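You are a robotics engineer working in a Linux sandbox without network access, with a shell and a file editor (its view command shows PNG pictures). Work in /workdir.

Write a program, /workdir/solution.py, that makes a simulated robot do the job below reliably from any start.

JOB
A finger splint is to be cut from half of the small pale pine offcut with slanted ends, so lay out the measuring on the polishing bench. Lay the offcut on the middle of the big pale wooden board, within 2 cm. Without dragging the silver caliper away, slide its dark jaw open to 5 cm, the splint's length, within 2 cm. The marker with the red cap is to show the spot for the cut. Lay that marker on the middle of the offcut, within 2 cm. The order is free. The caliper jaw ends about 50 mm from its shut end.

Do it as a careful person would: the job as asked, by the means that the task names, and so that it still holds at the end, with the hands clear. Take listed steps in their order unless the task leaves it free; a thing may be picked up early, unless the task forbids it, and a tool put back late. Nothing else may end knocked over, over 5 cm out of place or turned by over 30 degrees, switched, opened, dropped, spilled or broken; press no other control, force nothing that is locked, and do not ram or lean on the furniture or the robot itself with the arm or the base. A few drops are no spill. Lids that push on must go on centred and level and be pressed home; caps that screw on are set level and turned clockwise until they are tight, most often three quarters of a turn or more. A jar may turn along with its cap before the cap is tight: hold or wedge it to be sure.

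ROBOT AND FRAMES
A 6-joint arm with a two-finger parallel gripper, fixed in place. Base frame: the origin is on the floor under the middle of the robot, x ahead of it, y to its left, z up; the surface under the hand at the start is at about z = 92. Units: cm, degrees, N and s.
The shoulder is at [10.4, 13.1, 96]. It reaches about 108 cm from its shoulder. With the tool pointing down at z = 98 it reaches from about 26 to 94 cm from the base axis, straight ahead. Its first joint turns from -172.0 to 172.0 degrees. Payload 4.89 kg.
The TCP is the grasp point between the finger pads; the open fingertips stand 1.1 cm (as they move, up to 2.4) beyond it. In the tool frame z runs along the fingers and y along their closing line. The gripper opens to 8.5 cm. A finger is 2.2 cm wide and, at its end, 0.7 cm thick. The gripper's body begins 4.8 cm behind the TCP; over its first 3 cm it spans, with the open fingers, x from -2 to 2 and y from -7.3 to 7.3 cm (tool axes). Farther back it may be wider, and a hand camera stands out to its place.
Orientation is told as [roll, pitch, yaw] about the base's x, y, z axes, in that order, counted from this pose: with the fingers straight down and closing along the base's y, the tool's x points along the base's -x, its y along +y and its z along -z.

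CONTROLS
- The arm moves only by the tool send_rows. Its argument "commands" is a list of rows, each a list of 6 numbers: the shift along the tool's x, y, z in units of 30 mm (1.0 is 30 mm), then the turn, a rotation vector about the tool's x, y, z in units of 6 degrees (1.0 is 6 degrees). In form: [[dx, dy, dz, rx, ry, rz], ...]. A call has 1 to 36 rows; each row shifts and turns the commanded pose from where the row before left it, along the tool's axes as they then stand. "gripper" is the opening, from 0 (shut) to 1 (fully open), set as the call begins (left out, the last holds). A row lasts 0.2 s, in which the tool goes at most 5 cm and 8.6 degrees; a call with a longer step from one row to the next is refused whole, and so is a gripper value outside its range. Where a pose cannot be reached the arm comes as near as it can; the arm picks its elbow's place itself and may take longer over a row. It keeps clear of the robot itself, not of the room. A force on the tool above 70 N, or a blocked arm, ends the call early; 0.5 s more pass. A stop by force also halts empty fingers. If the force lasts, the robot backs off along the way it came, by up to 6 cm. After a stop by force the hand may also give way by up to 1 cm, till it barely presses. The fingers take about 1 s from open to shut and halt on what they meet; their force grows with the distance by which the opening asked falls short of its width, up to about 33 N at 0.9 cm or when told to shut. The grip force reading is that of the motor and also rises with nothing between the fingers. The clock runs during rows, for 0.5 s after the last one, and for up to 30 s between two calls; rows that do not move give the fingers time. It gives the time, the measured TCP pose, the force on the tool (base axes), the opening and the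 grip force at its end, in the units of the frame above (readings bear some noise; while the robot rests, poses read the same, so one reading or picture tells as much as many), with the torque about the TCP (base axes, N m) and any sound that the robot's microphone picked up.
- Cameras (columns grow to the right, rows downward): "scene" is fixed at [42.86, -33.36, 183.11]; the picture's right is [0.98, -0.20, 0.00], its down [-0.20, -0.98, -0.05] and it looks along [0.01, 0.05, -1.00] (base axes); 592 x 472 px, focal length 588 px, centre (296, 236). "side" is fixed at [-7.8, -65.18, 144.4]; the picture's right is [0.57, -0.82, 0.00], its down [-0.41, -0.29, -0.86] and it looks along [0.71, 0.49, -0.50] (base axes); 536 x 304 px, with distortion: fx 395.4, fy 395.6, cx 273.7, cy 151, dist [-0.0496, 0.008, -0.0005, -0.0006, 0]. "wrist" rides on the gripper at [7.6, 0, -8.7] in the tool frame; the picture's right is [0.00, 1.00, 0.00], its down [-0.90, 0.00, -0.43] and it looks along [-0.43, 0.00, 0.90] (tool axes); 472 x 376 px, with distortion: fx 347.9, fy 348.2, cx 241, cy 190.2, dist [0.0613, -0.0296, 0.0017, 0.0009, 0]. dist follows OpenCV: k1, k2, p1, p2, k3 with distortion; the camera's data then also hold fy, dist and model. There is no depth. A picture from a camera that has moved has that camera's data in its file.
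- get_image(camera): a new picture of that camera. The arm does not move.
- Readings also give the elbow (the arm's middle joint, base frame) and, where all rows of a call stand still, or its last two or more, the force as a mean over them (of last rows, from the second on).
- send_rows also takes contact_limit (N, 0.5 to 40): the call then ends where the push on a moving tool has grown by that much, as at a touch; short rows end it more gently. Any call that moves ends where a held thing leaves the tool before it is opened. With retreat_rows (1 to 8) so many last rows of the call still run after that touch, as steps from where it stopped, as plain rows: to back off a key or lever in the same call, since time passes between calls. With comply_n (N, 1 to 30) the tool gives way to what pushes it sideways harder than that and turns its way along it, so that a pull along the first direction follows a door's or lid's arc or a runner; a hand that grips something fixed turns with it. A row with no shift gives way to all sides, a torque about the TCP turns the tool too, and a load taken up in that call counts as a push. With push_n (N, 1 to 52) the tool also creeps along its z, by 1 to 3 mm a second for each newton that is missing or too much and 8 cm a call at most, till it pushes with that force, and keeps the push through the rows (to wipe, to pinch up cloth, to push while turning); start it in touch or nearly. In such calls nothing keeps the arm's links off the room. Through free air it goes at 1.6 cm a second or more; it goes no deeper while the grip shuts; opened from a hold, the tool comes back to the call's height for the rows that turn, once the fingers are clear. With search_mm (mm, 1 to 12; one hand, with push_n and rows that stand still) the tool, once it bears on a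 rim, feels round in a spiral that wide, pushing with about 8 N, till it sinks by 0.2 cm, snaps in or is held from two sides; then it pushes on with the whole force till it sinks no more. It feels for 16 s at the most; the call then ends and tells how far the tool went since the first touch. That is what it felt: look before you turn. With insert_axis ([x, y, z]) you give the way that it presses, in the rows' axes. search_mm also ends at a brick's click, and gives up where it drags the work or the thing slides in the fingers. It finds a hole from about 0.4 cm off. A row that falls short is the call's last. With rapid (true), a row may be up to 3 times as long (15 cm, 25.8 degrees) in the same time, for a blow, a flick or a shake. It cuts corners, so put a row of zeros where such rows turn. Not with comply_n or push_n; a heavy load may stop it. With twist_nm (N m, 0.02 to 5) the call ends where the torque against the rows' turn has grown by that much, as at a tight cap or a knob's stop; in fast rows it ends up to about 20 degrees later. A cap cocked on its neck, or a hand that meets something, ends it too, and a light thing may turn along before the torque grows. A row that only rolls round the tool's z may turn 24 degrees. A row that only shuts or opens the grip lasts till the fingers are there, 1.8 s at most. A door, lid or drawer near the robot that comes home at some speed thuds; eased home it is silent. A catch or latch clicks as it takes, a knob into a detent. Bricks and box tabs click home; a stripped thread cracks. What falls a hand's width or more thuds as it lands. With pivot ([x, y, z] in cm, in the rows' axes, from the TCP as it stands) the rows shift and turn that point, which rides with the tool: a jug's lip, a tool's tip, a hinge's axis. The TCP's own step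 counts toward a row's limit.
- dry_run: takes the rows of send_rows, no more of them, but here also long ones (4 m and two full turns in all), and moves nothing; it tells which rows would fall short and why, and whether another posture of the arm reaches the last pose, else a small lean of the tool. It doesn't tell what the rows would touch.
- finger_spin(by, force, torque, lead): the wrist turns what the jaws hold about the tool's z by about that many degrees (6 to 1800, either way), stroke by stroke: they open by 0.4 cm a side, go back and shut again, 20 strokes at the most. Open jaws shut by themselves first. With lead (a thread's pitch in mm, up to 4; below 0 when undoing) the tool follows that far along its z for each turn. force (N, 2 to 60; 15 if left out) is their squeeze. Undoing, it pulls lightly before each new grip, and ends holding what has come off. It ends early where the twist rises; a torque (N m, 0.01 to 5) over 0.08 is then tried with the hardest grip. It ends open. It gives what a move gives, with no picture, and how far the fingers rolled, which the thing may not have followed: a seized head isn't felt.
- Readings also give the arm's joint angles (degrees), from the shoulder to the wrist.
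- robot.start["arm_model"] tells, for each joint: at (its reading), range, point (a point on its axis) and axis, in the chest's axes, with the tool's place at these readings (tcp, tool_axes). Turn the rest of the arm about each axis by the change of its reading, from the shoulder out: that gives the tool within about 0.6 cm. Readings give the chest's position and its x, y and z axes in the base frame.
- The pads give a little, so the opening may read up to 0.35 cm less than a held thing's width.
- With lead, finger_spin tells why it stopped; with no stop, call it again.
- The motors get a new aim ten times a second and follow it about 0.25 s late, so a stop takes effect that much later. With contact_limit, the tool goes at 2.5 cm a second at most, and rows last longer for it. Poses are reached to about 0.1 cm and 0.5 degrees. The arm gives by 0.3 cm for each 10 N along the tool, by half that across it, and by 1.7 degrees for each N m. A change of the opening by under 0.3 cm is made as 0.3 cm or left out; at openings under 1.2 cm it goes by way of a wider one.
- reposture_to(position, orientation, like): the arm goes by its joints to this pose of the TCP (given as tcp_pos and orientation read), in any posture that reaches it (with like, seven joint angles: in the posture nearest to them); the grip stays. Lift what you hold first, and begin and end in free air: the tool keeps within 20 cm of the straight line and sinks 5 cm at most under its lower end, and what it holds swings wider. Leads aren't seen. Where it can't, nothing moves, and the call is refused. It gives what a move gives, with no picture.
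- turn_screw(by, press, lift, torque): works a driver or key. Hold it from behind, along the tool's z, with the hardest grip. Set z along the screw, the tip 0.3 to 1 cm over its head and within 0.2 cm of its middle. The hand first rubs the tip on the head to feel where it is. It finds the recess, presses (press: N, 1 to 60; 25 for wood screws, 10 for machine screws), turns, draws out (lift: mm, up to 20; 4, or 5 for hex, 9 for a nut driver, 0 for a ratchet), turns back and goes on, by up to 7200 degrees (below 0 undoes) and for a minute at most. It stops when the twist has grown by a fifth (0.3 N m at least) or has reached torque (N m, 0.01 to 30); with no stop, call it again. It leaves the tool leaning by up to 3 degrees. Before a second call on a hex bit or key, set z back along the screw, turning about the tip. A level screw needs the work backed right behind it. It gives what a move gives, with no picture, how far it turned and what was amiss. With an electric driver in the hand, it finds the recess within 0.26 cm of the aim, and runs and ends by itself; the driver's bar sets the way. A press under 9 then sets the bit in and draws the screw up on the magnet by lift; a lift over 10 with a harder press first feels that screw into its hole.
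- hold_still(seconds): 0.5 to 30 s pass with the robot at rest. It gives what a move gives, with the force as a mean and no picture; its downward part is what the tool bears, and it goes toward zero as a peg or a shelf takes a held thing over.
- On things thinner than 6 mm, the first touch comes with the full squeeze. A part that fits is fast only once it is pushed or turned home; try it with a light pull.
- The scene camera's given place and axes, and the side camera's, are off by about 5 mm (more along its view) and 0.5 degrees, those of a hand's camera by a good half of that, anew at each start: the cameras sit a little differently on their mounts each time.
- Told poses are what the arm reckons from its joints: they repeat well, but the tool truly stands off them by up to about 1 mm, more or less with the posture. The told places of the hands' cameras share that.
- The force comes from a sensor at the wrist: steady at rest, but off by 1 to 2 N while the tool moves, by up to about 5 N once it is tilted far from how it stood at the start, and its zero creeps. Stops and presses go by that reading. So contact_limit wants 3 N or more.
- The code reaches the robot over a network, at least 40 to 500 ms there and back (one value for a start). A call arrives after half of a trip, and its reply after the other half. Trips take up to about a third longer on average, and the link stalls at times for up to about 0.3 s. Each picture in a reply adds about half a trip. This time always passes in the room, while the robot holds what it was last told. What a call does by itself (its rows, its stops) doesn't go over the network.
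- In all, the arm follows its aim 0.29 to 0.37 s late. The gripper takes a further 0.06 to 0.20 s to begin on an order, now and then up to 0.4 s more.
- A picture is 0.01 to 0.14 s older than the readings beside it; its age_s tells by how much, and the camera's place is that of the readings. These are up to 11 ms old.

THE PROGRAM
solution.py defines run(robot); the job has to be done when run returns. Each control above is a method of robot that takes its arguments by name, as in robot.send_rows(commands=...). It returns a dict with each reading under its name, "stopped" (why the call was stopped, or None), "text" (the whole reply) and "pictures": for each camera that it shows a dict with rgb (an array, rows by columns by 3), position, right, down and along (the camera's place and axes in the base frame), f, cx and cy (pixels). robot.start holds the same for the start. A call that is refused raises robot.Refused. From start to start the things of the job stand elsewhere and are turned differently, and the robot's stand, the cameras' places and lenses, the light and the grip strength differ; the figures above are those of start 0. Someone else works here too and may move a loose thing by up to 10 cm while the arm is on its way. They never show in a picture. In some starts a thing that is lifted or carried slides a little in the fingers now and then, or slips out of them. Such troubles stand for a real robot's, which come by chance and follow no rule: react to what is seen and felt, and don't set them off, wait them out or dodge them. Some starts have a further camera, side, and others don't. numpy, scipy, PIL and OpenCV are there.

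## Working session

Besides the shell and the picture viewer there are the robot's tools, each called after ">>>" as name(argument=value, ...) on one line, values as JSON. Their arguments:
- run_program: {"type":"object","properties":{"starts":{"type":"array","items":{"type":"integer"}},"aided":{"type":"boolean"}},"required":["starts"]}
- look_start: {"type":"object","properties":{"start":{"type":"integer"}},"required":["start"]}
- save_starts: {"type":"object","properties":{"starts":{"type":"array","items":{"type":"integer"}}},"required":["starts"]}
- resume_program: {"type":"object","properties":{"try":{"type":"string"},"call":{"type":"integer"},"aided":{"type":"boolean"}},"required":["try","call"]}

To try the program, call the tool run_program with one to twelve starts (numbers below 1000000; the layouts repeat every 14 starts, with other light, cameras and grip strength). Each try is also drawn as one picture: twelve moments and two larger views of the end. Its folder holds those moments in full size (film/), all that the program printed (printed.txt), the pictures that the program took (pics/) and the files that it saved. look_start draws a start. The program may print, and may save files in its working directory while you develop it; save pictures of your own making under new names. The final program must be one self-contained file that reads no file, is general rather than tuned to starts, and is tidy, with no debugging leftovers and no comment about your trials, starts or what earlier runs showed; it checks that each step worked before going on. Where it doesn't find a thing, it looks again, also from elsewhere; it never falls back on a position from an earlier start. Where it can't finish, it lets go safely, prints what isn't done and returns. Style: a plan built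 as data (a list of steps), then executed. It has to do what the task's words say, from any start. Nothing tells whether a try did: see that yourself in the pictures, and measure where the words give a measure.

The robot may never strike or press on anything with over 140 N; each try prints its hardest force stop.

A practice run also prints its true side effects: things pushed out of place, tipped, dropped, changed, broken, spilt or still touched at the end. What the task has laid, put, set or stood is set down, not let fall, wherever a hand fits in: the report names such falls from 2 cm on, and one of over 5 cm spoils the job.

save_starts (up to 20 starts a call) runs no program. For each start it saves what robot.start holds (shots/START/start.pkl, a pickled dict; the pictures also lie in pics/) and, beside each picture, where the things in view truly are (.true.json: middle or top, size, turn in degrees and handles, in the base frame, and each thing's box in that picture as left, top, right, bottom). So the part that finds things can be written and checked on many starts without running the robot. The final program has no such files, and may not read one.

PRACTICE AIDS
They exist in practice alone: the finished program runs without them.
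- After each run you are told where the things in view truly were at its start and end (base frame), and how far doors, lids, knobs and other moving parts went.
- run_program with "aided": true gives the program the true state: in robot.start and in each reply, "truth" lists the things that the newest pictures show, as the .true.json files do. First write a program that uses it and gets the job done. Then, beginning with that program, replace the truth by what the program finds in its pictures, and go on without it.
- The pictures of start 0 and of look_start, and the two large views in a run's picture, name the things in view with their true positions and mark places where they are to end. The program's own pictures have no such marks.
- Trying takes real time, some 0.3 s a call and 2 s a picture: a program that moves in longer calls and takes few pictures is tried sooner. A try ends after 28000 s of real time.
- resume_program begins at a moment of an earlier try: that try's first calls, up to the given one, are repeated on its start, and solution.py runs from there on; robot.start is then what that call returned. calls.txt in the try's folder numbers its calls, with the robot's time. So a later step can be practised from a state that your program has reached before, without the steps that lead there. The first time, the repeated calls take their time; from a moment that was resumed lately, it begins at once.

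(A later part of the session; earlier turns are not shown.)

>>> run_program(starts=[6000,6001,6002,6003,6004,6005,6006,6007,6008,6009,6010,6011], aided=false)

```text
start 6000: the program ran to its end; ended at 104 s after 66 calls; force stops 0; side effects: none; picture: runs/035_start6000/film.png
truly, at the start (base frame, cm): split pine offcut middle [49.0, -25.8, 92.9], turned -90.0 degrees; bare maple board middle [55.0, -37.0, 92.9], turned 180.0 degrees; caliper jaw middle [57.7, -57.1, 93.0], slid to -0.0 (shut 0.0, open 13.0); marker middle [50.9, -49.1, 92.8], turned 177.0 degrees; felt bob middle [48.8, -17.8, 93.1], turned 75.0 degrees; wood block middle [51.0, -11.0, 92.6], turned 180.0 degrees; polishing compound bar middle [67.0, -25.0, 95.9], turned 175.0 degrees; rotary tool cord middle [60.2, 9.4, 118.5]; sanding drum middle [61.0, -6.2, 92.7], turned -94.0 degrees; hex nut middle [65.4, -13.5, 92.4], turned 106.0 degrees; sanding drum middle [46.8, -4.0, 92.7], turned 148.0 degrees; polishing compound bar middle [67.0, -25.0, 93.3], turned -175.0 degrees; pin punch middle [63.0, -8.9, 92.4], turned -153.0 degrees; marker middle [70.1, -20.5, 92.8], turned -167.0 degrees; hand file middle [65.5, -17.8, 93.0], turned -168.0 degrees; grinding point middle [67.9, -4.8, 92.4], turned 144.0 degrees
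truly, at the end (base frame, cm): split pine offcut middle [55.0, -36.9, 94.7], turned -90.0 degrees; bare maple board middle [55.0, -37.0, 92.9], turned 180.0 degrees; caliper jaw middle [52.8, -57.1, 93.0], slid to 4.91 (shut 0.0, open 13.0); marker middle [54.9, -37.0, 96.4], turned 180.0 degrees; slide caliper middle [51.0, -58.7, 92.2], turned 180.0 degrees; sanding drum middle [59.6, -65.5, 92.7], turned 2.0 degrees; felt bob middle [46.9, -69.0, 93.1], turned -94.0 degrees; marker middle [66.6, -46.8, 92.8], turned -168.0 degrees; hex nut middle [47.6, -72.9, 92.4], turned 59.0 degrees; grinding point middle [70.9, -59.5, 92.4], turned 161.0 degrees; polishing compound bar middle [70.2, -64.0, 93.3], turned -179.0 degrees; rag middle [62.7, -73.2, 93.3], its own corners [[69.5, -77.4, 93.4], [62.6, -77.2, 92.1], [59.7, -79.7, 92.1], [53.6, -68.0, 92.1]], 47% lying open; sanding drum middle [74.0, -56.5, 92.7], turned 152.0 degrees; grinding point middle [75.6, -61.7, 92.4], turned 113.0 degrees; ball bearing middle [46.1, -81.5, 92.5], turned 7.0 degrees; polishing compound bar middle [84.0, -62.0, 119.9], turned -100.0 degrees
truly, parts that move: caliper jaw slides from 0 (shut) to 130 (open) mm: -0 at the start, -0 to 49.1 on the way, 49.1 at the end
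The measuring is laid out.

start 6001: the program ran to its end; ended at 110 s after 66 calls; force stops 0; side effects: none; picture: runs/035_start6001/film.png
truly, at the start (base frame, cm): split pine offcut middle [49.0, -15.8, 92.9], turned -90.0 degrees; bare maple board middle [55.0, -27.0, 92.9], turned 180.0 degrees; caliper jaw middle [57.7, -47.1, 93.0], slid to -0.0 (shut 0.0, open 13.0); marker middle [48.5, -40.5, 92.8], turned 177.0 degrees; rotary tool cord middle [60.2, 19.5, 118.5]; rotary tool switch middle [57.1, 19.0, 97.6], slid to 0.0 (shut 0.0, open 1.4); rotary tool middle [56.2, 19.0, 94.6], turned -180.0 degrees; sanding drum middle [61.0, 3.8, 92.7], turned -94.0 degrees; pin punch middle [63.0, 1.1, 92.4], turned -153.0 degrees; grinding point middle [67.9, 5.3, 92.4], turned 144.0 degrees; felt polishing bob middle [69.7, 19.0, 94.6], turned to -0.0 degrees (shut 0.0, open 360.0); wood block middle [51.0, -1.0, 92.6], turned 180.0 degrees; sanding drum middle [46.8, 6.0, 92.7], turned 148.0 degrees; hex nut middle [65.4, -3.5, 92.4], turned 106.0 degrees; felt bob middle [48.8, -7.7, 93.1], turned 75.0 degrees; ball bearing middle [76.1, 13.6, 92.5], turned 84.0 degrees
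truly, at the end (base frame, cm): split pine offcut middle [55.0, -26.9, 94.7], turned -90.0 degrees; bare maple board middle [55.0, -27.0, 92.9], turned 180.0 degrees; caliper jaw middle [52.8, -47.1, 93.0], slid to 4.93 (shut 0.0, open 13.0); marker middle [55.0, -27.0, 96.4], turned 179.0 degrees; slide caliper middle [51.0, -48.7, 92.2], turned 180.0 degrees; sanding drum middle [59.6, -55.5, 92.7], turned 2.0 degrees; felt bob middle [46.9, -59.0, 93.1], turned -94.0 degrees; hex nut middle [47.7, -62.8, 92.4], turned 59.0 degrees; marker middle [66.6, -36.8, 92.8], turned -168.0 degrees; grinding point middle [70.9, -49.5, 92.4], turned 161.0 degrees; polishing compound bar middle [70.2, -53.9, 93.3], turned -179.0 degrees; rag middle [62.7, -63.1, 93.3], its own corners [[69.6, -67.3, 93.4], [62.6, -67.2, 92.1], [59.8, -69.7, 92.1], [53.6, -57.9, 92.1]], 47% lying open; sanding drum middle [74.1, -46.4, 92.7], turned 152.0 degrees; grinding point middle [75.6, -51.7, 92.4], turned 113.0 degrees; ball bearing middle [46.2, -71.5, 92.5], turned 7.0 degrees; polishing compound bar middle [84.0, -52.0, 119.9], turned -100.0 degrees
truly, parts that move: caliper jaw slides from 0 (shut) to 130 (open) mm: -0 at the start, -0 to 49.3 on the way, 49.3 at the end; rotary tool switch slides from 0 (shut) to 14 (open) mm: 0 at the start, 0 to 0 on the way, 0 at the end; felt polishing bob turns from 0 (shut) to 360 (open) degrees: -0 at the start, -0 to -0 on the way, -0 at the end
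The measuring is laid out.

start 6002: the program ran to its end; ended at 115 s after 66 calls; force stops 0; side effects: none; picture: runs/035_start6002/film.png
truly, at the start (base frame, cm): split pine offcut middle [49.0, -25.8, 92.9], turned -90.0 degrees; bare maple board middle [55.0, -37.0, 92.9], turned 180.0 degrees; caliper jaw middle [57.7, -57.1, 93.0], slid to -0.0 (shut 0.0, open 13.0); marker middle [50.4, -49.9, 92.8], turned 177.0 degrees; slide caliper middle [51.0, -58.7, 92.2], turned 180.0 degrees; marker middle [66.6, -46.8, 92.8], turned -168.0 degrees; felt bob middle [46.9, -69.0, 93.1], turned -94.0 degrees; sanding drum middle [59.6, -65.5, 92.7], turned 2.0 degrees; hex nut middle [47.6, -72.9, 92.4], turned 59.0 degrees; felt bob middle [48.8, -17.8, 93.1], turned 75.0 degrees; polishing compound bar middle [67.0, -25.0, 95.9], turned 175.0 degrees; grinding point middle [70.9, -59.5, 92.4], turned 161.0 degrees; polishing compound bar middle [67.0, -25.0, 93.3], turned -175.0 degrees; sanding drum middle [74.0, -56.5, 92.7], turned 152.0 degrees; polishing compound bar middle [70.2, -64.0, 93.3], turned -179.0 degrees; rag middle [62.7, -73.2, 93.3], its own corners [[69.5, -77.4, 93.4], [62.6, -77.2, 92.1], [59.7, -79.7, 92.1], [53.6, -68.0, 92.1]], 47% lying open
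truly, at the end (base frame, cm): split pine offcut middle [55.0, -36.8, 94.7], turned -90.0 degrees; bare maple board middle [55.0, -37.0, 92.9], turned 180.0 degrees; caliper jaw middle [52.6, -57.1, 93.0], slid to 5.04 (shut 0.0, open 13.0); marker middle [55.2, -36.9, 96.4], turned 180.0 degrees; slide caliper middle [51.0, -58.7, 92.2], turned 180.0 degrees; sanding drum middle [59.6, -65.5, 92.7], turned 2.0 degrees; felt bob middle [46.9, -69.0, 93.1], turned -94.0 degrees; hex nut middle [47.6, -72.9, 92.4], turned 59.0 degrees; marker middle [66.6, -46.8, 92.8], turned -168.0 degrees; grinding point middle [70.9, -59.5, 92.4], turned 161.0 degrees; polishing compound bar middle [70.2, -64.0, 93.3], turned -179.0 degrees; rag middle [62.7, -73.2, 93.3], its own corners [[69.5, -77.4, 93.4], [62.6, -77.2, 92.1], [59.7, -79.7, 92.1], [53.6, -68.0, 92.1]], 47% lying open; sanding drum middle [74.0, -56.5, 92.7], turned 152.0 degrees; grinding point middle [75.6, -61.7, 92.4], turned 113.0 degrees; ball bearing middle [46.1, -81.5, 92.5], turned 7.0 degrees; polishing compound bar middle [84.0, -62.0, 119.9], turned -100.0 degrees
truly, parts that move: caliper jaw slides from 0 (shut) to 130 (open) mm: -0 at the start, -0 to 50.4 on the way, 50.4 at the end
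The measuring is laid out.

start 6003: the program ran to its end; ended at 108 s after 66 calls; force stops 0; side effects: none; picture: runs/035_start6003/film.png
truly, at the start (base frame, cm): split pine offcut middle [44.0, -15.8, 92.9], turned -90.0 degrees; bare maple board middle [50.0, -27.0, 92.9], turned 180.0 degrees; caliper jaw middle [52.7, -47.1, 93.0], slid to -0.0 (shut 0.0, open 13.0); marker middle [46.3, -39.6, 92.8], turned 177.0 degrees; felt bob middle [43.8, -7.7, 93.1], turned 75.0 degrees; polishing compound bar middle [62.0, -15.0, 95.9], turned 175.0 degrees; wood block middle [46.0, -1.0, 92.6], turned 180.0 degrees; polishing compound bar middle [62.0, -15.0, 93.3], turned -175.0 degrees; slide caliper middle [46.0, -48.7, 92.2], turned 180.0 degrees; marker middle [61.6, -36.8, 92.8], turned -168.0 degrees; marker middle [65.1, -10.4, 92.8], turned -167.0 degrees; hex nut middle [60.4, -3.5, 92.4], turned 106.0 degrees; sanding drum middle [41.8, 6.0, 92.7], turned 148.0 degrees; sanding drum middle [56.0, 3.8, 92.7], turned -94.0 degrees; pin punch middle [58.0, 1.1, 92.4], turned -153.0 degrees; hand file middle [60.5, -7.7, 93.0], turned -168.0 degrees
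truly, at the end (base frame, cm): split pine offcut middle [50.1, -26.8, 94.7], turned -92.0 degrees; bare maple board middle [50.0, -27.0, 92.9], turned -180.0 degrees; caliper jaw middle [47.9, -47.1, 93.0], slid to 4.85 (shut 0.0, open 13.0); marker middle [50.1, -26.8, 96.4], turned 179.0 degrees; slide caliper middle [46.1, -48.8, 92.2], turned -179.0 degrees; sanding drum middle [54.6, -55.5, 92.7], turned 2.0 degrees; felt bob middle [41.9, -59.0, 93.1], turned -94.0 degrees; marker middle [61.6, -36.8, 92.8], turned -168.0 degrees; hex nut middle [42.7, -62.8, 92.4], turned 59.0 degrees; grinding point middle [65.9, -49.5, 92.4], turned 161.0 degrees; polishing compound bar middle [65.2, -53.9, 93.3], turned -179.0 degrees; rag middle [57.7, -63.1, 93.3], its own corners [[64.6, -67.3, 93.4], [57.6, -67.2, 92.1], [54.8, -69.7, 92.1], [48.6, -57.9, 92.1]], 47% lying open; sanding drum middle [69.1, -46.4, 92.7], turned 152.0 degrees; grinding point middle [70.6, -51.7, 92.4], turned 113.0 degrees; ball bearing middle [41.2, -71.5, 92.5], turned 7.0 degrees; polishing compound bar middle [79.0, -52.0, 119.9], turned -100.0 degrees
truly, parts that move: caliper jaw slides from 0 (shut) to 130 (open) mm: -0 at the start, -0 to 48.5 on the way, 48.5 at the end
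The measuring is laid out.

start 6004: the program ran to its end; ended at 124 s after 76 calls; force stops 0; side effects: none; picture: runs/035_start6004/film.png
truly, at the start (base frame, cm): split pine offcut middle [49.0, -15.8, 92.9], turned -90.0 degrees; bare maple board middle [55.0, -27.0, 92.9], turned 180.0 degrees; caliper jaw middle [57.7, -47.1, 93.0], slid to -0.0 (shut 0.0, open 13.0); marker middle [48.9, -39.5, 92.8], turned 177.0 degrees; polishing compound bar middle [67.0, -15.0, 95.9], turned 175.0 degrees; polishing compound bar middle [67.0, -15.0, 93.3], turned -175.0 degrees; hex nut middle [65.4, -3.5, 92.4], turned 106.0 degrees; marker middle [70.1, -10.4, 92.8], turned -167.0 degrees; hand file middle [65.5, -7.7, 93.0], turned -168.0 degrees; felt bob middle [48.8, -7.7, 93.1], turned 75.0 degrees; pin punch middle [63.0, 1.1, 92.4], turned -153.0 degrees; sanding drum middle [61.0, 3.8, 92.7], turned -94.0 degrees; wood block middle [51.0, -1.0, 92.6], turned 180.0 degrees; felt bob middle [75.2, -12.7, 93.1], turned -79.0 degrees; grinding point middle [67.9, 5.3, 92.4], turned 144.0 degrees; grinding point middle [76.7, -21.7, 92.4], turned 142.0 degrees
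truly, at the end (base frame, cm): split pine offcut middle [54.8, -26.9, 94.7], turned -90.0 degrees; bare maple board middle [55.0, -27.0, 92.9], turned -180.0 degrees; caliper jaw middle [52.6, -47.1, 93.0], slid to 5.09 (shut 0.0, open 13.0); marker middle [54.8, -26.9, 96.4], turned -180.0 degrees; slide caliper middle [51.0, -48.8, 92.2], turned -180.0 degrees; sanding drum middle [59.6, -55.5, 92.7], turned 2.0 degrees; felt bob middle [46.9, -59.0, 93.1], turned -94.0 degrees; hex nut middle [47.7, -62.8, 92.4], turned 59.0 degrees; marker middle [66.6, -36.8, 92.8], turned -168.0 degrees; grinding point middle [70.9, -49.5, 92.4], turned 161.0 degrees; polishing compound bar middle [70.2, -53.9, 93.3], turned -179.0 degrees; rag middle [62.7, -63.1, 93.3], its own corners [[69.6, -67.3, 93.4], [62.6, -67.2, 92.1], [59.8, -69.7, 92.1], [53.6, -57.9, 92.1]], 47% lying open; sanding drum middle [74.1, -46.4, 92.7], turned 152.0 degrees; grinding point middle [75.6, -51.7, 92.4], turned 113.0 degrees; ball bearing middle [46.2, -71.5, 92.5], turned 7.0 degrees; polishing compound bar middle [84.0, -52.0, 119.9], turned -100.0 degrees
truly, parts that move: caliper jaw slides from 0 (shut) to 130 (open) mm: -0 at the start, -0 to 50.9 on the way, 50.9 at the end
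To lay the marker on the middle of the offcut: the marker is no longer where it was.
The measuring is laid out.

start 6005: the program ran to its end; ended at 125 s after 66 calls; force stops 0; side effects: none; picture: runs/035_start6005/film.png
truly, at the start (base frame, cm): split pine offcut middle [49.0, -20.8, 92.9], turned -90.0 degrees; bare maple board middle [55.0, -32.0, 92.9], turned 180.0 degrees; caliper jaw middle [57.7, -52.1, 93.0], slid to -0.0 (shut 0.0, open 13.0); marker middle [49.1, -43.4, 92.8], turned 177.0 degrees
truly, at the end (base frame, cm): split pine offcut middle [55.1, -31.5, 94.7], turned -92.0 degrees; bare maple board middle [55.0, -32.0, 92.9], turned 180.0 degrees; caliper jaw middle [52.9, -52.1, 93.0], slid to 5.02 (shut 0.0, open 13.0); marker middle [55.1, -31.5, 96.4], turned 177.0 degrees; slide caliper middle [51.2, -53.8, 92.2], turned -180.0 degrees; sanding drum middle [59.6, -60.5, 92.7], turned 2.0 degrees; felt bob middle [46.9, -64.0, 93.1], turned -94.0 degrees; marker middle [66.6, -41.8, 92.8], turned -168.0 degrees; hex nut middle [47.7, -67.8, 92.4], turned 59.0 degrees; grinding point middle [70.9, -54.5, 92.4], turned 161.0 degrees; polishing compound bar middle [70.2, -58.9, 93.3], turned -179.0 degrees; rag middle [62.7, -68.1, 93.3], its own corners [[69.6, -72.3, 93.4], [62.6, -72.2, 92.1], [59.8, -74.7, 92.1], [53.6, -62.9, 92.1]], 47% lying open; sanding drum middle [74.1, -51.4, 92.7], turned 152.0 degrees; grinding point middle [75.6, -56.7, 92.4], turned 113.0 degrees; ball bearing middle [46.2, -76.5, 92.5], turned 7.0 degrees; polishing compound bar middle [84.0, -57.0, 119.9], turned -100.0 degrees
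truly, parts that move: caliper jaw slides from 0 (shut) to 130 (open) mm: -0 at the start, -0 to 50.2 on the way, 50.2 at the end
The measuring is laid out.

start 6006: the program ran to its end; ended at 108 s after 66 calls; force stops 0; side effects: none; picture: runs/035_start6006/film.png
truly, at the start (base frame, cm): split pine offcut middle [49.0, -20.8, 92.9], turned -90.0 degrees; bare maple board middle [55.0, -32.0, 92.9], turned 180.0 degrees; caliper jaw middle [57.7, -52.1, 93.0], slid to -0.0 (shut 0.0, open 13.0); marker middle [49.2, -44.7, 92.8], turned 177.0 degrees; polishing compound bar middle [67.0, -20.0, 95.9], turned 175.0 degrees; felt bob middle [48.8, -12.7, 93.1], turned 75.0 degrees; polishing compound bar middle [67.0, -20.0, 93.3], turned -175.0 degrees; wood block middle [51.0, -6.0, 92.6], turned 180.0 degrees; marker middle [70.1, -15.4, 92.8], turned -167.0 degrees; hex nut middle [65.4, -8.5, 92.4], turned 106.0 degrees; sanding drum middle [61.0, -1.2, 92.7], turned -94.0 degrees; hand file middle [65.5, -12.7, 93.0], turned -168.0 degrees; pin punch middle [63.0, -3.9, 92.4], turned -153.0 degrees; marker middle [66.6, -41.8, 92.8], turned -168.0 degrees; felt bob middle [75.2, -17.7, 93.1], turned -79.0 degrees; grinding point middle [76.7, -26.7, 92.4], turned 142.0 degrees
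truly, at the end (base frame, cm): split pine offcut middle [55.0, -32.0, 94.7], turned -93.0 degrees; bare maple board middle [55.0, -32.0, 92.9], turned -180.0 degrees; caliper jaw middle [52.7, -52.1, 93.0], slid to 5.04 (shut 0.0, open 13.0); marker middle [55.1, -32.2, 96.4], turned 178.0 degrees; slide caliper middle [51.0, -53.8, 92.2], turned -180.0 degrees; sanding drum middle [59.6, -60.5, 92.7], turned 2.0 degrees; felt bob middle [46.9, -64.0, 93.1], turned -94.0 degrees; hex nut middle [47.7, -67.8, 92.4], turned 59.0 degrees; marker middle [66.6, -41.8, 92.8], turned -168.0 degrees; grinding point middle [70.9, -54.5, 92.4], turned 161.0 degrees; polishing compound bar middle [70.2, -58.9, 93.3], turned -179.0 degrees; rag middle [62.7, -68.1, 93.3], its own corners [[69.6, -72.3, 93.4], [62.6, -72.2, 92.1], [59.8, -74.7, 92.1], [53.6, -62.9, 92.1]], 47% lying open; sanding drum middle [74.1, -51.4, 92.7], turned 152.0 degrees; grinding point middle [75.6, -56.7, 92.4], turned 113.0 degrees; ball bearing middle [46.2, -76.5, 92.5], turned 7.0 degrees; polishing compound bar middle [84.0, -57.0, 119.9], turned -100.0 degrees
truly, parts that move: caliper jaw slides from 0 (shut) to 130 (open) mm: -0 at the start, -0 to 50.4 on the way, 50.4 at the end
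The measuring is laid out.

start 6007: the program ran to its end; ended at 129 s after 76 calls; force stops 0; side effects: none; picture: runs/035_start6007/film.png
truly, at the start (base frame, cm): split pine offcut middle [49.0, -25.8, 92.9], turned -90.0 degrees; bare maple board middle [55.0, -37.0, 92.9], turned 180.0 degrees; caliper jaw middle [57.7, -57.1, 93.0], slid to -0.0 (shut 0.0, open 13.0); marker middle [52.4, -51.1, 92.8], turned 177.0 degrees
truly, at the end (base frame, cm): split pine offcut middle [54.9, -36.8, 94.7], turned -90.0 degrees; bare maple board middle [55.0, -37.0, 92.9], turned 180.0 degrees; caliper jaw middle [52.6, -57.0, 93.0], slid to 5.03 (shut 0.0, open 13.0); marker middle [54.9, -36.7, 96.4], turned 180.0 degrees; slide caliper middle [51.0, -58.7, 92.2], turned 180.0 degrees; sanding drum middle [59.6, -65.5, 92.7], turned 2.0 degrees; felt bob middle [46.9, -69.0, 93.1], turned -94.0 degrees; hex nut middle [47.7, -72.8, 92.4], turned 59.0 degrees; marker middle [66.6, -46.8, 92.8], turned -168.0 degrees; grinding point middle [70.9, -59.5, 92.4], turned 161.0 degrees; polishing compound bar middle [70.2, -63.9, 93.3], turned -179.0 degrees; rag middle [62.7, -73.1, 93.3], its own corners [[69.6, -77.3, 93.4], [62.6, -77.2, 92.1], [59.8, -79.7, 92.1], [53.6, -67.9, 92.1]], 47% lying open; sanding drum middle [74.1, -56.4, 92.7], turned 152.0 degrees; grinding point middle [75.6, -61.7, 92.4], turned 113.0 degrees; ball bearing middle [46.2, -81.5, 92.5], turned 7.0 degrees; polishing compound bar middle [84.0, -62.0, 119.9], turned -100.0 degrees
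truly, parts that move: caliper jaw slides from 0 (shut) to 130 (open) mm: -0 at the start, -0 to 50.3 on the way, 50.3 at the end
To lay the marker on the middle of the offcut: the marker is no longer where it was.
The measuring is laid out.

start 6008: the program ran to its end; ended at 108 s after 66 calls; force stops 0; side effects: none; picture: runs/035_start6008/film.png
truly, at the start (base frame, cm): split pine offcut middle [49.0, -20.8, 92.9], turned -90.0 degrees; bare maple board middle [55.0, -32.0, 92.9], turned 180.0 degrees; caliper jaw middle [57.7, -52.1, 93.0], slid to -0.0 (shut 0.0, open 13.0); marker middle [48.4, -44.6, 92.8], turned 177.0 degrees; rotary tool cord middle [60.2, 14.5, 118.5]; rotary tool switch middle [57.1, 14.0, 97.6], slid to 0.0 (shut 0.0, open 1.4); rotary tool middle [56.2, 14.0, 94.6], turned -180.0 degrees; sanding drum middle [61.0, -1.2, 92.7], turned -94.0 degrees; sanding drum middle [46.8, 1.0, 92.7], turned 148.0 degrees; felt polishing bob middle [69.7, 14.0, 94.6], turned to -0.0 degrees (shut 0.0, open 360.0); pin punch middle [63.0, -3.9, 92.4], turned -153.0 degrees; grinding point middle [67.9, 0.3, 92.4], turned 144.0 degrees; wood block middle [51.0, -6.0, 92.6], turned 180.0 degrees; hex nut middle [65.4, -8.5, 92.4], turned 106.0 degrees; felt bob middle [48.8, -12.7, 93.1], turned 75.0 degrees; ball bearing middle [76.1, 8.6, 92.5], turned 84.0 degrees
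truly, at the end (base frame, cm): split pine offcut middle [55.0, -31.9, 94.7], turned -90.0 degrees; bare maple board middle [55.0, -32.0, 92.9], turned -180.0 degrees; caliper jaw middle [52.7, -52.1, 93.0], slid to 5.02 (shut 0.0, open 13.0); marker middle [55.1, -31.9, 96.4], turned 179.0 degrees; slide caliper middle [51.0, -53.7, 92.2], turned 180.0 degrees; sanding drum middle [59.6, -60.5, 92.7], turned 2.0 degrees; felt bob middle [46.9, -64.0, 93.1], turned -94.0 degrees; marker middle [66.6, -41.8, 92.8], turned -168.0 degrees; hex nut middle [47.7, -67.8, 92.4], turned 59.0 degrees; grinding point middle [70.9, -54.5, 92.4], turned 161.0 degrees; polishing compound bar middle [70.2, -58.9, 93.3], turned -179.0 degrees; rag middle [62.7, -68.1, 93.3], its own corners [[69.6, -72.3, 93.4], [62.6, -72.2, 92.1], [59.8, -74.7, 92.1], [53.6, -62.9, 92.1]], 47% lying open; sanding drum middle [74.1, -51.4, 92.7], turned 152.0 degrees; grinding point middle [75.6, -56.7, 92.4], turned 113.0 degrees; ball bearing middle [46.2, -76.5, 92.5], turned 7.0 degrees; polishing compound bar middle [84.0, -57.0, 119.9], turned -100.0 degrees
truly, parts that move: caliper jaw slides from 0 (shut) to 130 (open) mm: -0 at the start, -0 to 50.2 on the way, 50.2 at the end; rotary tool switch slides from 0 (shut) to 14 (open) mm: 0 at the start, 0 to 0 on the way, 0 at the end; felt polishing bob turns from 0 (shut) to 360 (open) degrees: -0 at the start, -0 to -0 on the way, -0 at the end
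The measuring is laid out.

start 6009: the program ran to its end; ended at 167 s after 95 calls; force stops 0; side effects: none; picture: runs/035_start6009/film.png
truly, at the start (base frame, cm): split pine offcut middle [44.0, -25.8, 92.9], turned -90.0 degrees; bare maple board middle [50.0, -37.0, 92.9], turned 180.0 degrees; caliper jaw middle [52.7, -57.1, 93.0], slid to -0.0 (shut 0.0, open 13.0); marker middle [45.5, -48.4, 92.8], turned 177.0 degrees; rotary tool cord middle [55.2, 9.5, 118.5]; rotary tool switch middle [52.1, 9.0, 97.6], slid to 0.0 (shut 0.0, open 1.4); sanding drum middle [56.0, -6.2, 92.7], turned -94.0 degrees; wood block middle [46.0, -11.0, 92.6], turned 180.0 degrees; sanding drum middle [41.8, -4.0, 92.7], turned 148.0 degrees; pin punch middle [58.0, -8.9, 92.4], turned -153.0 degrees; rotary tool middle [51.2, 9.0, 94.6], turned -180.0 degrees; felt bob middle [43.8, -17.7, 93.1], turned 75.0 degrees; grinding point middle [62.9, -4.7, 92.4], turned 144.0 degrees; hex nut middle [60.4, -13.5, 92.4], turned 106.0 degrees; felt polishing bob middle [64.7, 9.0, 94.6], turned to -0.0 degrees (shut 0.0, open 360.0); hand file middle [60.5, -17.7, 93.0], turned -168.0 degrees
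truly, at the end (base frame, cm): split pine offcut middle [49.9, -37.0, 94.7], turned -90.0 degrees; bare maple board middle [50.0, -37.0, 92.9], turned 180.0 degrees; caliper jaw middle [47.8, -57.1, 93.0], slid to 4.92 (shut 0.0, open 13.0); marker middle [49.8, -37.2, 96.4], turned 180.0 degrees; slide caliper middle [46.0, -58.7, 92.2], turned -180.0 degrees; sanding drum middle [54.6, -65.5, 92.7], turned 2.0 degrees; felt bob middle [41.9, -69.0, 93.1], turned -94.0 degrees; hex nut middle [42.7, -72.8, 92.4], turned 59.0 degrees; marker middle [61.6, -46.8, 92.8], turned -168.0 degrees; grinding point middle [65.9, -59.5, 92.4], turned 161.0 degrees; polishing compound bar middle [65.2, -63.9, 93.3], turned -179.0 degrees; rag middle [57.7, -73.1, 93.3], its own corners [[64.6, -77.3, 93.4], [57.6, -77.2, 92.1], [54.8, -79.7, 92.1], [48.6, -67.9, 92.1]], 47% lying open; sanding drum middle [69.1, -56.4, 92.7], turned 152.0 degrees; grinding point middle [70.6, -61.7, 92.4], turned 113.0 degrees; ball bearing middle [41.2, -81.5, 92.5], turned 7.0 degrees; polishing compound bar middle [79.0, -62.0, 119.9], turned -100.0 degrees
truly, parts that move: caliper jaw slides from 0 (shut) to 130 (open) mm: -0 at the start, -0 to 49.2 on the way, 49.2 at the end; rotary tool switch slides from 0 (shut) to 14 (open) mm: 0 at the start, 0 to 0 on the way, 0 at the end; felt polishing bob turns from 0 (shut) to 360 (open) degrees: -0 at the start, -0 to -0 on the way, -0 at the end
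To lay the marker on the middle of the offcut: the marker is no longer where it was.
To lay the marker on the middle of the offcut: a finger met something beside the marker.
The measuring is laid out.

start 6010: the program ran to its end; ended at 112 s after 66 calls; force stops 0; side effects: none; picture: runs/035_start6010/film.png
truly, at the start (base frame, cm): split pine offcut middle [49.0, -25.8, 92.9], turned -90.0 degrees; bare maple board middle [55.0, -37.0, 92.9], turned 180.0 degrees; caliper jaw middle [57.7, -57.1, 93.0], slid to -0.0 (shut 0.0, open 13.0); marker middle [50.3, -51.3, 92.8], turned 177.0 degrees
truly, at the end (base frame, cm): split pine offcut middle [55.0, -37.0, 94.7], turned -91.0 degrees; bare maple board middle [55.0, -37.0, 92.9], turned 180.0 degrees; caliper jaw middle [52.6, -57.1, 93.0], slid to 5.0 (shut 0.0, open 13.0); marker middle [55.1, -37.0, 96.4], turned 178.0 degrees; slide caliper middle [51.0, -58.7, 92.2], turned 180.0 degrees; sanding drum middle [59.6, -65.5, 92.7], turned 2.0 degrees; felt bob middle [46.9, -69.0, 93.1], turned -94.0 degrees; hex nut middle [47.6, -72.9, 92.4], turned 59.0 degrees; marker middle [66.6, -46.8, 92.8], turned -168.0 degrees; grinding point middle [70.9, -59.5, 92.4], turned 161.0 degrees; polishing compound bar middle [70.2, -64.0, 93.3], turned -179.0 degrees; rag middle [62.7, -73.2, 93.3], its own corners [[69.5, -77.4, 93.4], [62.6, -77.2, 92.1], [59.7, -79.7, 92.1], [53.6, -68.0, 92.1]], 47% lying open; sanding drum middle [74.0, -56.5, 92.7], turned 152.0 degrees; grinding point middle [75.6, -61.7, 92.4], turned 113.0 degrees; ball bearing middle [46.1, -81.5, 92.5], turned 7.0 degrees; polishing compound bar middle [67.0, -25.0, 95.9], turned 175.0 degrees
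truly, parts that move: caliper jaw slides from 0 (shut) to 130 (open) mm: -0 at the start, -0 to 50 on the way, 50 at the end
The measuring is laid out.

start 6011: the program ran to its end; ended at 124 s after 76 calls; force stops 0; side effects: none; picture: runs/035_start6011/film.png
truly, at the start (base frame, cm): split pine offcut middle [49.0, -15.8, 92.9], turned -90.0 degrees; bare maple board middle [55.0, -27.0, 92.9], turned 180.0 degrees; caliper jaw middle [57.7, -47.1, 93.0], slid to -0.0 (shut 0.0, open 13.0); marker middle [48.3, -38.5, 92.8], turned 177.0 degrees; felt bob middle [46.9, -59.0, 93.1], turned -94.0 degrees; hex nut middle [47.6, -62.9, 92.4], turned 59.0 degrees; ball bearing middle [46.1, -71.5, 92.5], turned 7.0 degrees; slide caliper middle [51.0, -48.7, 92.2], turned 180.0 degrees
truly, at the end (base frame, cm): split pine offcut middle [54.9, -26.9, 94.7], turned -90.0 degrees; bare maple board middle [55.0, -27.0, 92.9], turned 180.0 degrees; caliper jaw middle [52.6, -47.1, 93.0], slid to 5.12 (shut 0.0, open 13.0); marker middle [55.1, -27.0, 96.4], turned 179.0 degrees; slide caliper middle [51.0, -48.7, 92.2], turned 180.0 degrees; sanding drum middle [59.6, -55.5, 92.7], turned 2.0 degrees; felt bob middle [46.9, -59.0, 93.1], turned -94.0 degrees; hex nut middle [47.6, -62.9, 92.4], turned 59.0 degrees; marker middle [66.6, -36.8, 92.8], turned -168.0 degrees; grinding point middle [70.9, -49.5, 92.4], turned 161.0 degrees; polishing compound bar middle [70.2, -54.0, 93.3], turned -179.0 degrees; rag middle [62.7, -63.2, 93.3], its own corners [[69.5, -67.4, 93.4], [62.6, -67.2, 92.1], [59.7, -69.7, 92.1], [53.6, -58.0, 92.1]], 47% lying open; sanding drum middle [74.0, -46.5, 92.7], turned 152.0 degrees; grinding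 point middle [75.6, -51.7, 92.4], turned 113.0 degrees; ball bearing middle [46.1, -71.5, 92.5], turned 7.0 degrees; polishing compound bar middle [84.0, -52.0, 119.9], turned -100.0 degrees
truly, parts that move: caliper jaw slides from 0 (shut) to 130 (open) mm: -0 at the start, -0 to 51.2 on the way, 51.2 at the end
To lay the marker on the middle of the offcut: the marker is no longer where it was.
The measuring is laid out.
```

View /workdir/runs/035_start6009/film.png

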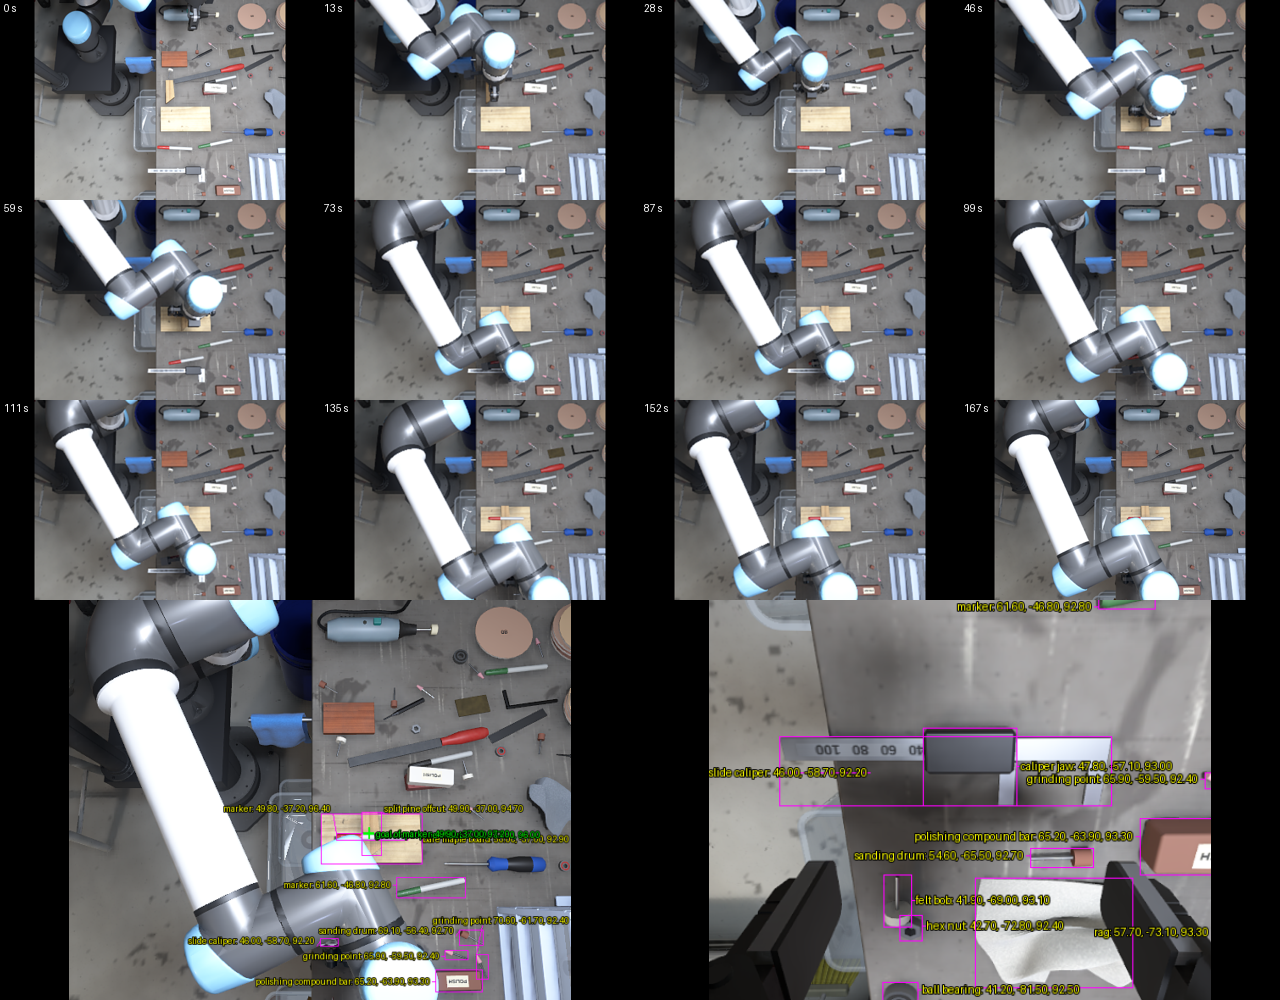

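```bash
cd /workdir; cp solution.py dev/final_v4.py; cmp solution.py runs/035_start6009/solution.py && echo "file is the one that ran"; grep -nE "open\(|pickle|truth|imwrite|imread|sleep|start [0-9]" solution.py; python3 -m pyflakes solution.py 2>/dev/null
```

```text
file is the one that ran
```

```bash
cd /workdir/runs; for d in *_start51[01]? *_start60[01]?; do [ -f $d/printed.txt ] && grep -v "is laid out" $d/printed.txt | sed "s/^/$d: /"; done; ls -d *_start51[01]? *_start60[01]? | wc -l
```

```text
032_start5107: The robot refused a move: it found no way there; nothing moved
032_start5107: Not done: check the wrist camera's mounting.
032_start5107: Not done: lay the offcut on the middle of the board.
032_start5107: Not done: lay the marker on the middle of the offcut.
032_start5107: Not done: slide the caliper's jaw open to 5 cm.
032_start5110: To lay the marker on the middle of the offcut: the marker is not between the fingers.
032_start5111: To lay the offcut on the middle of the board: the offcut is not between the fingers.
035_start6004: To lay the marker on the middle of the offcut: the marker is no longer where it was.
035_start6007: To lay the marker on the middle of the offcut: the marker is no longer where it was.
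035_start6009: To lay the marker on the middle of the offcut: the marker is no longer where it was.
035_start6009: To lay the marker on the middle of the offcut: a finger met something beside the marker.
035_start6011: To lay the marker on the middle of the offcut: the marker is no longer where it was.
24
```

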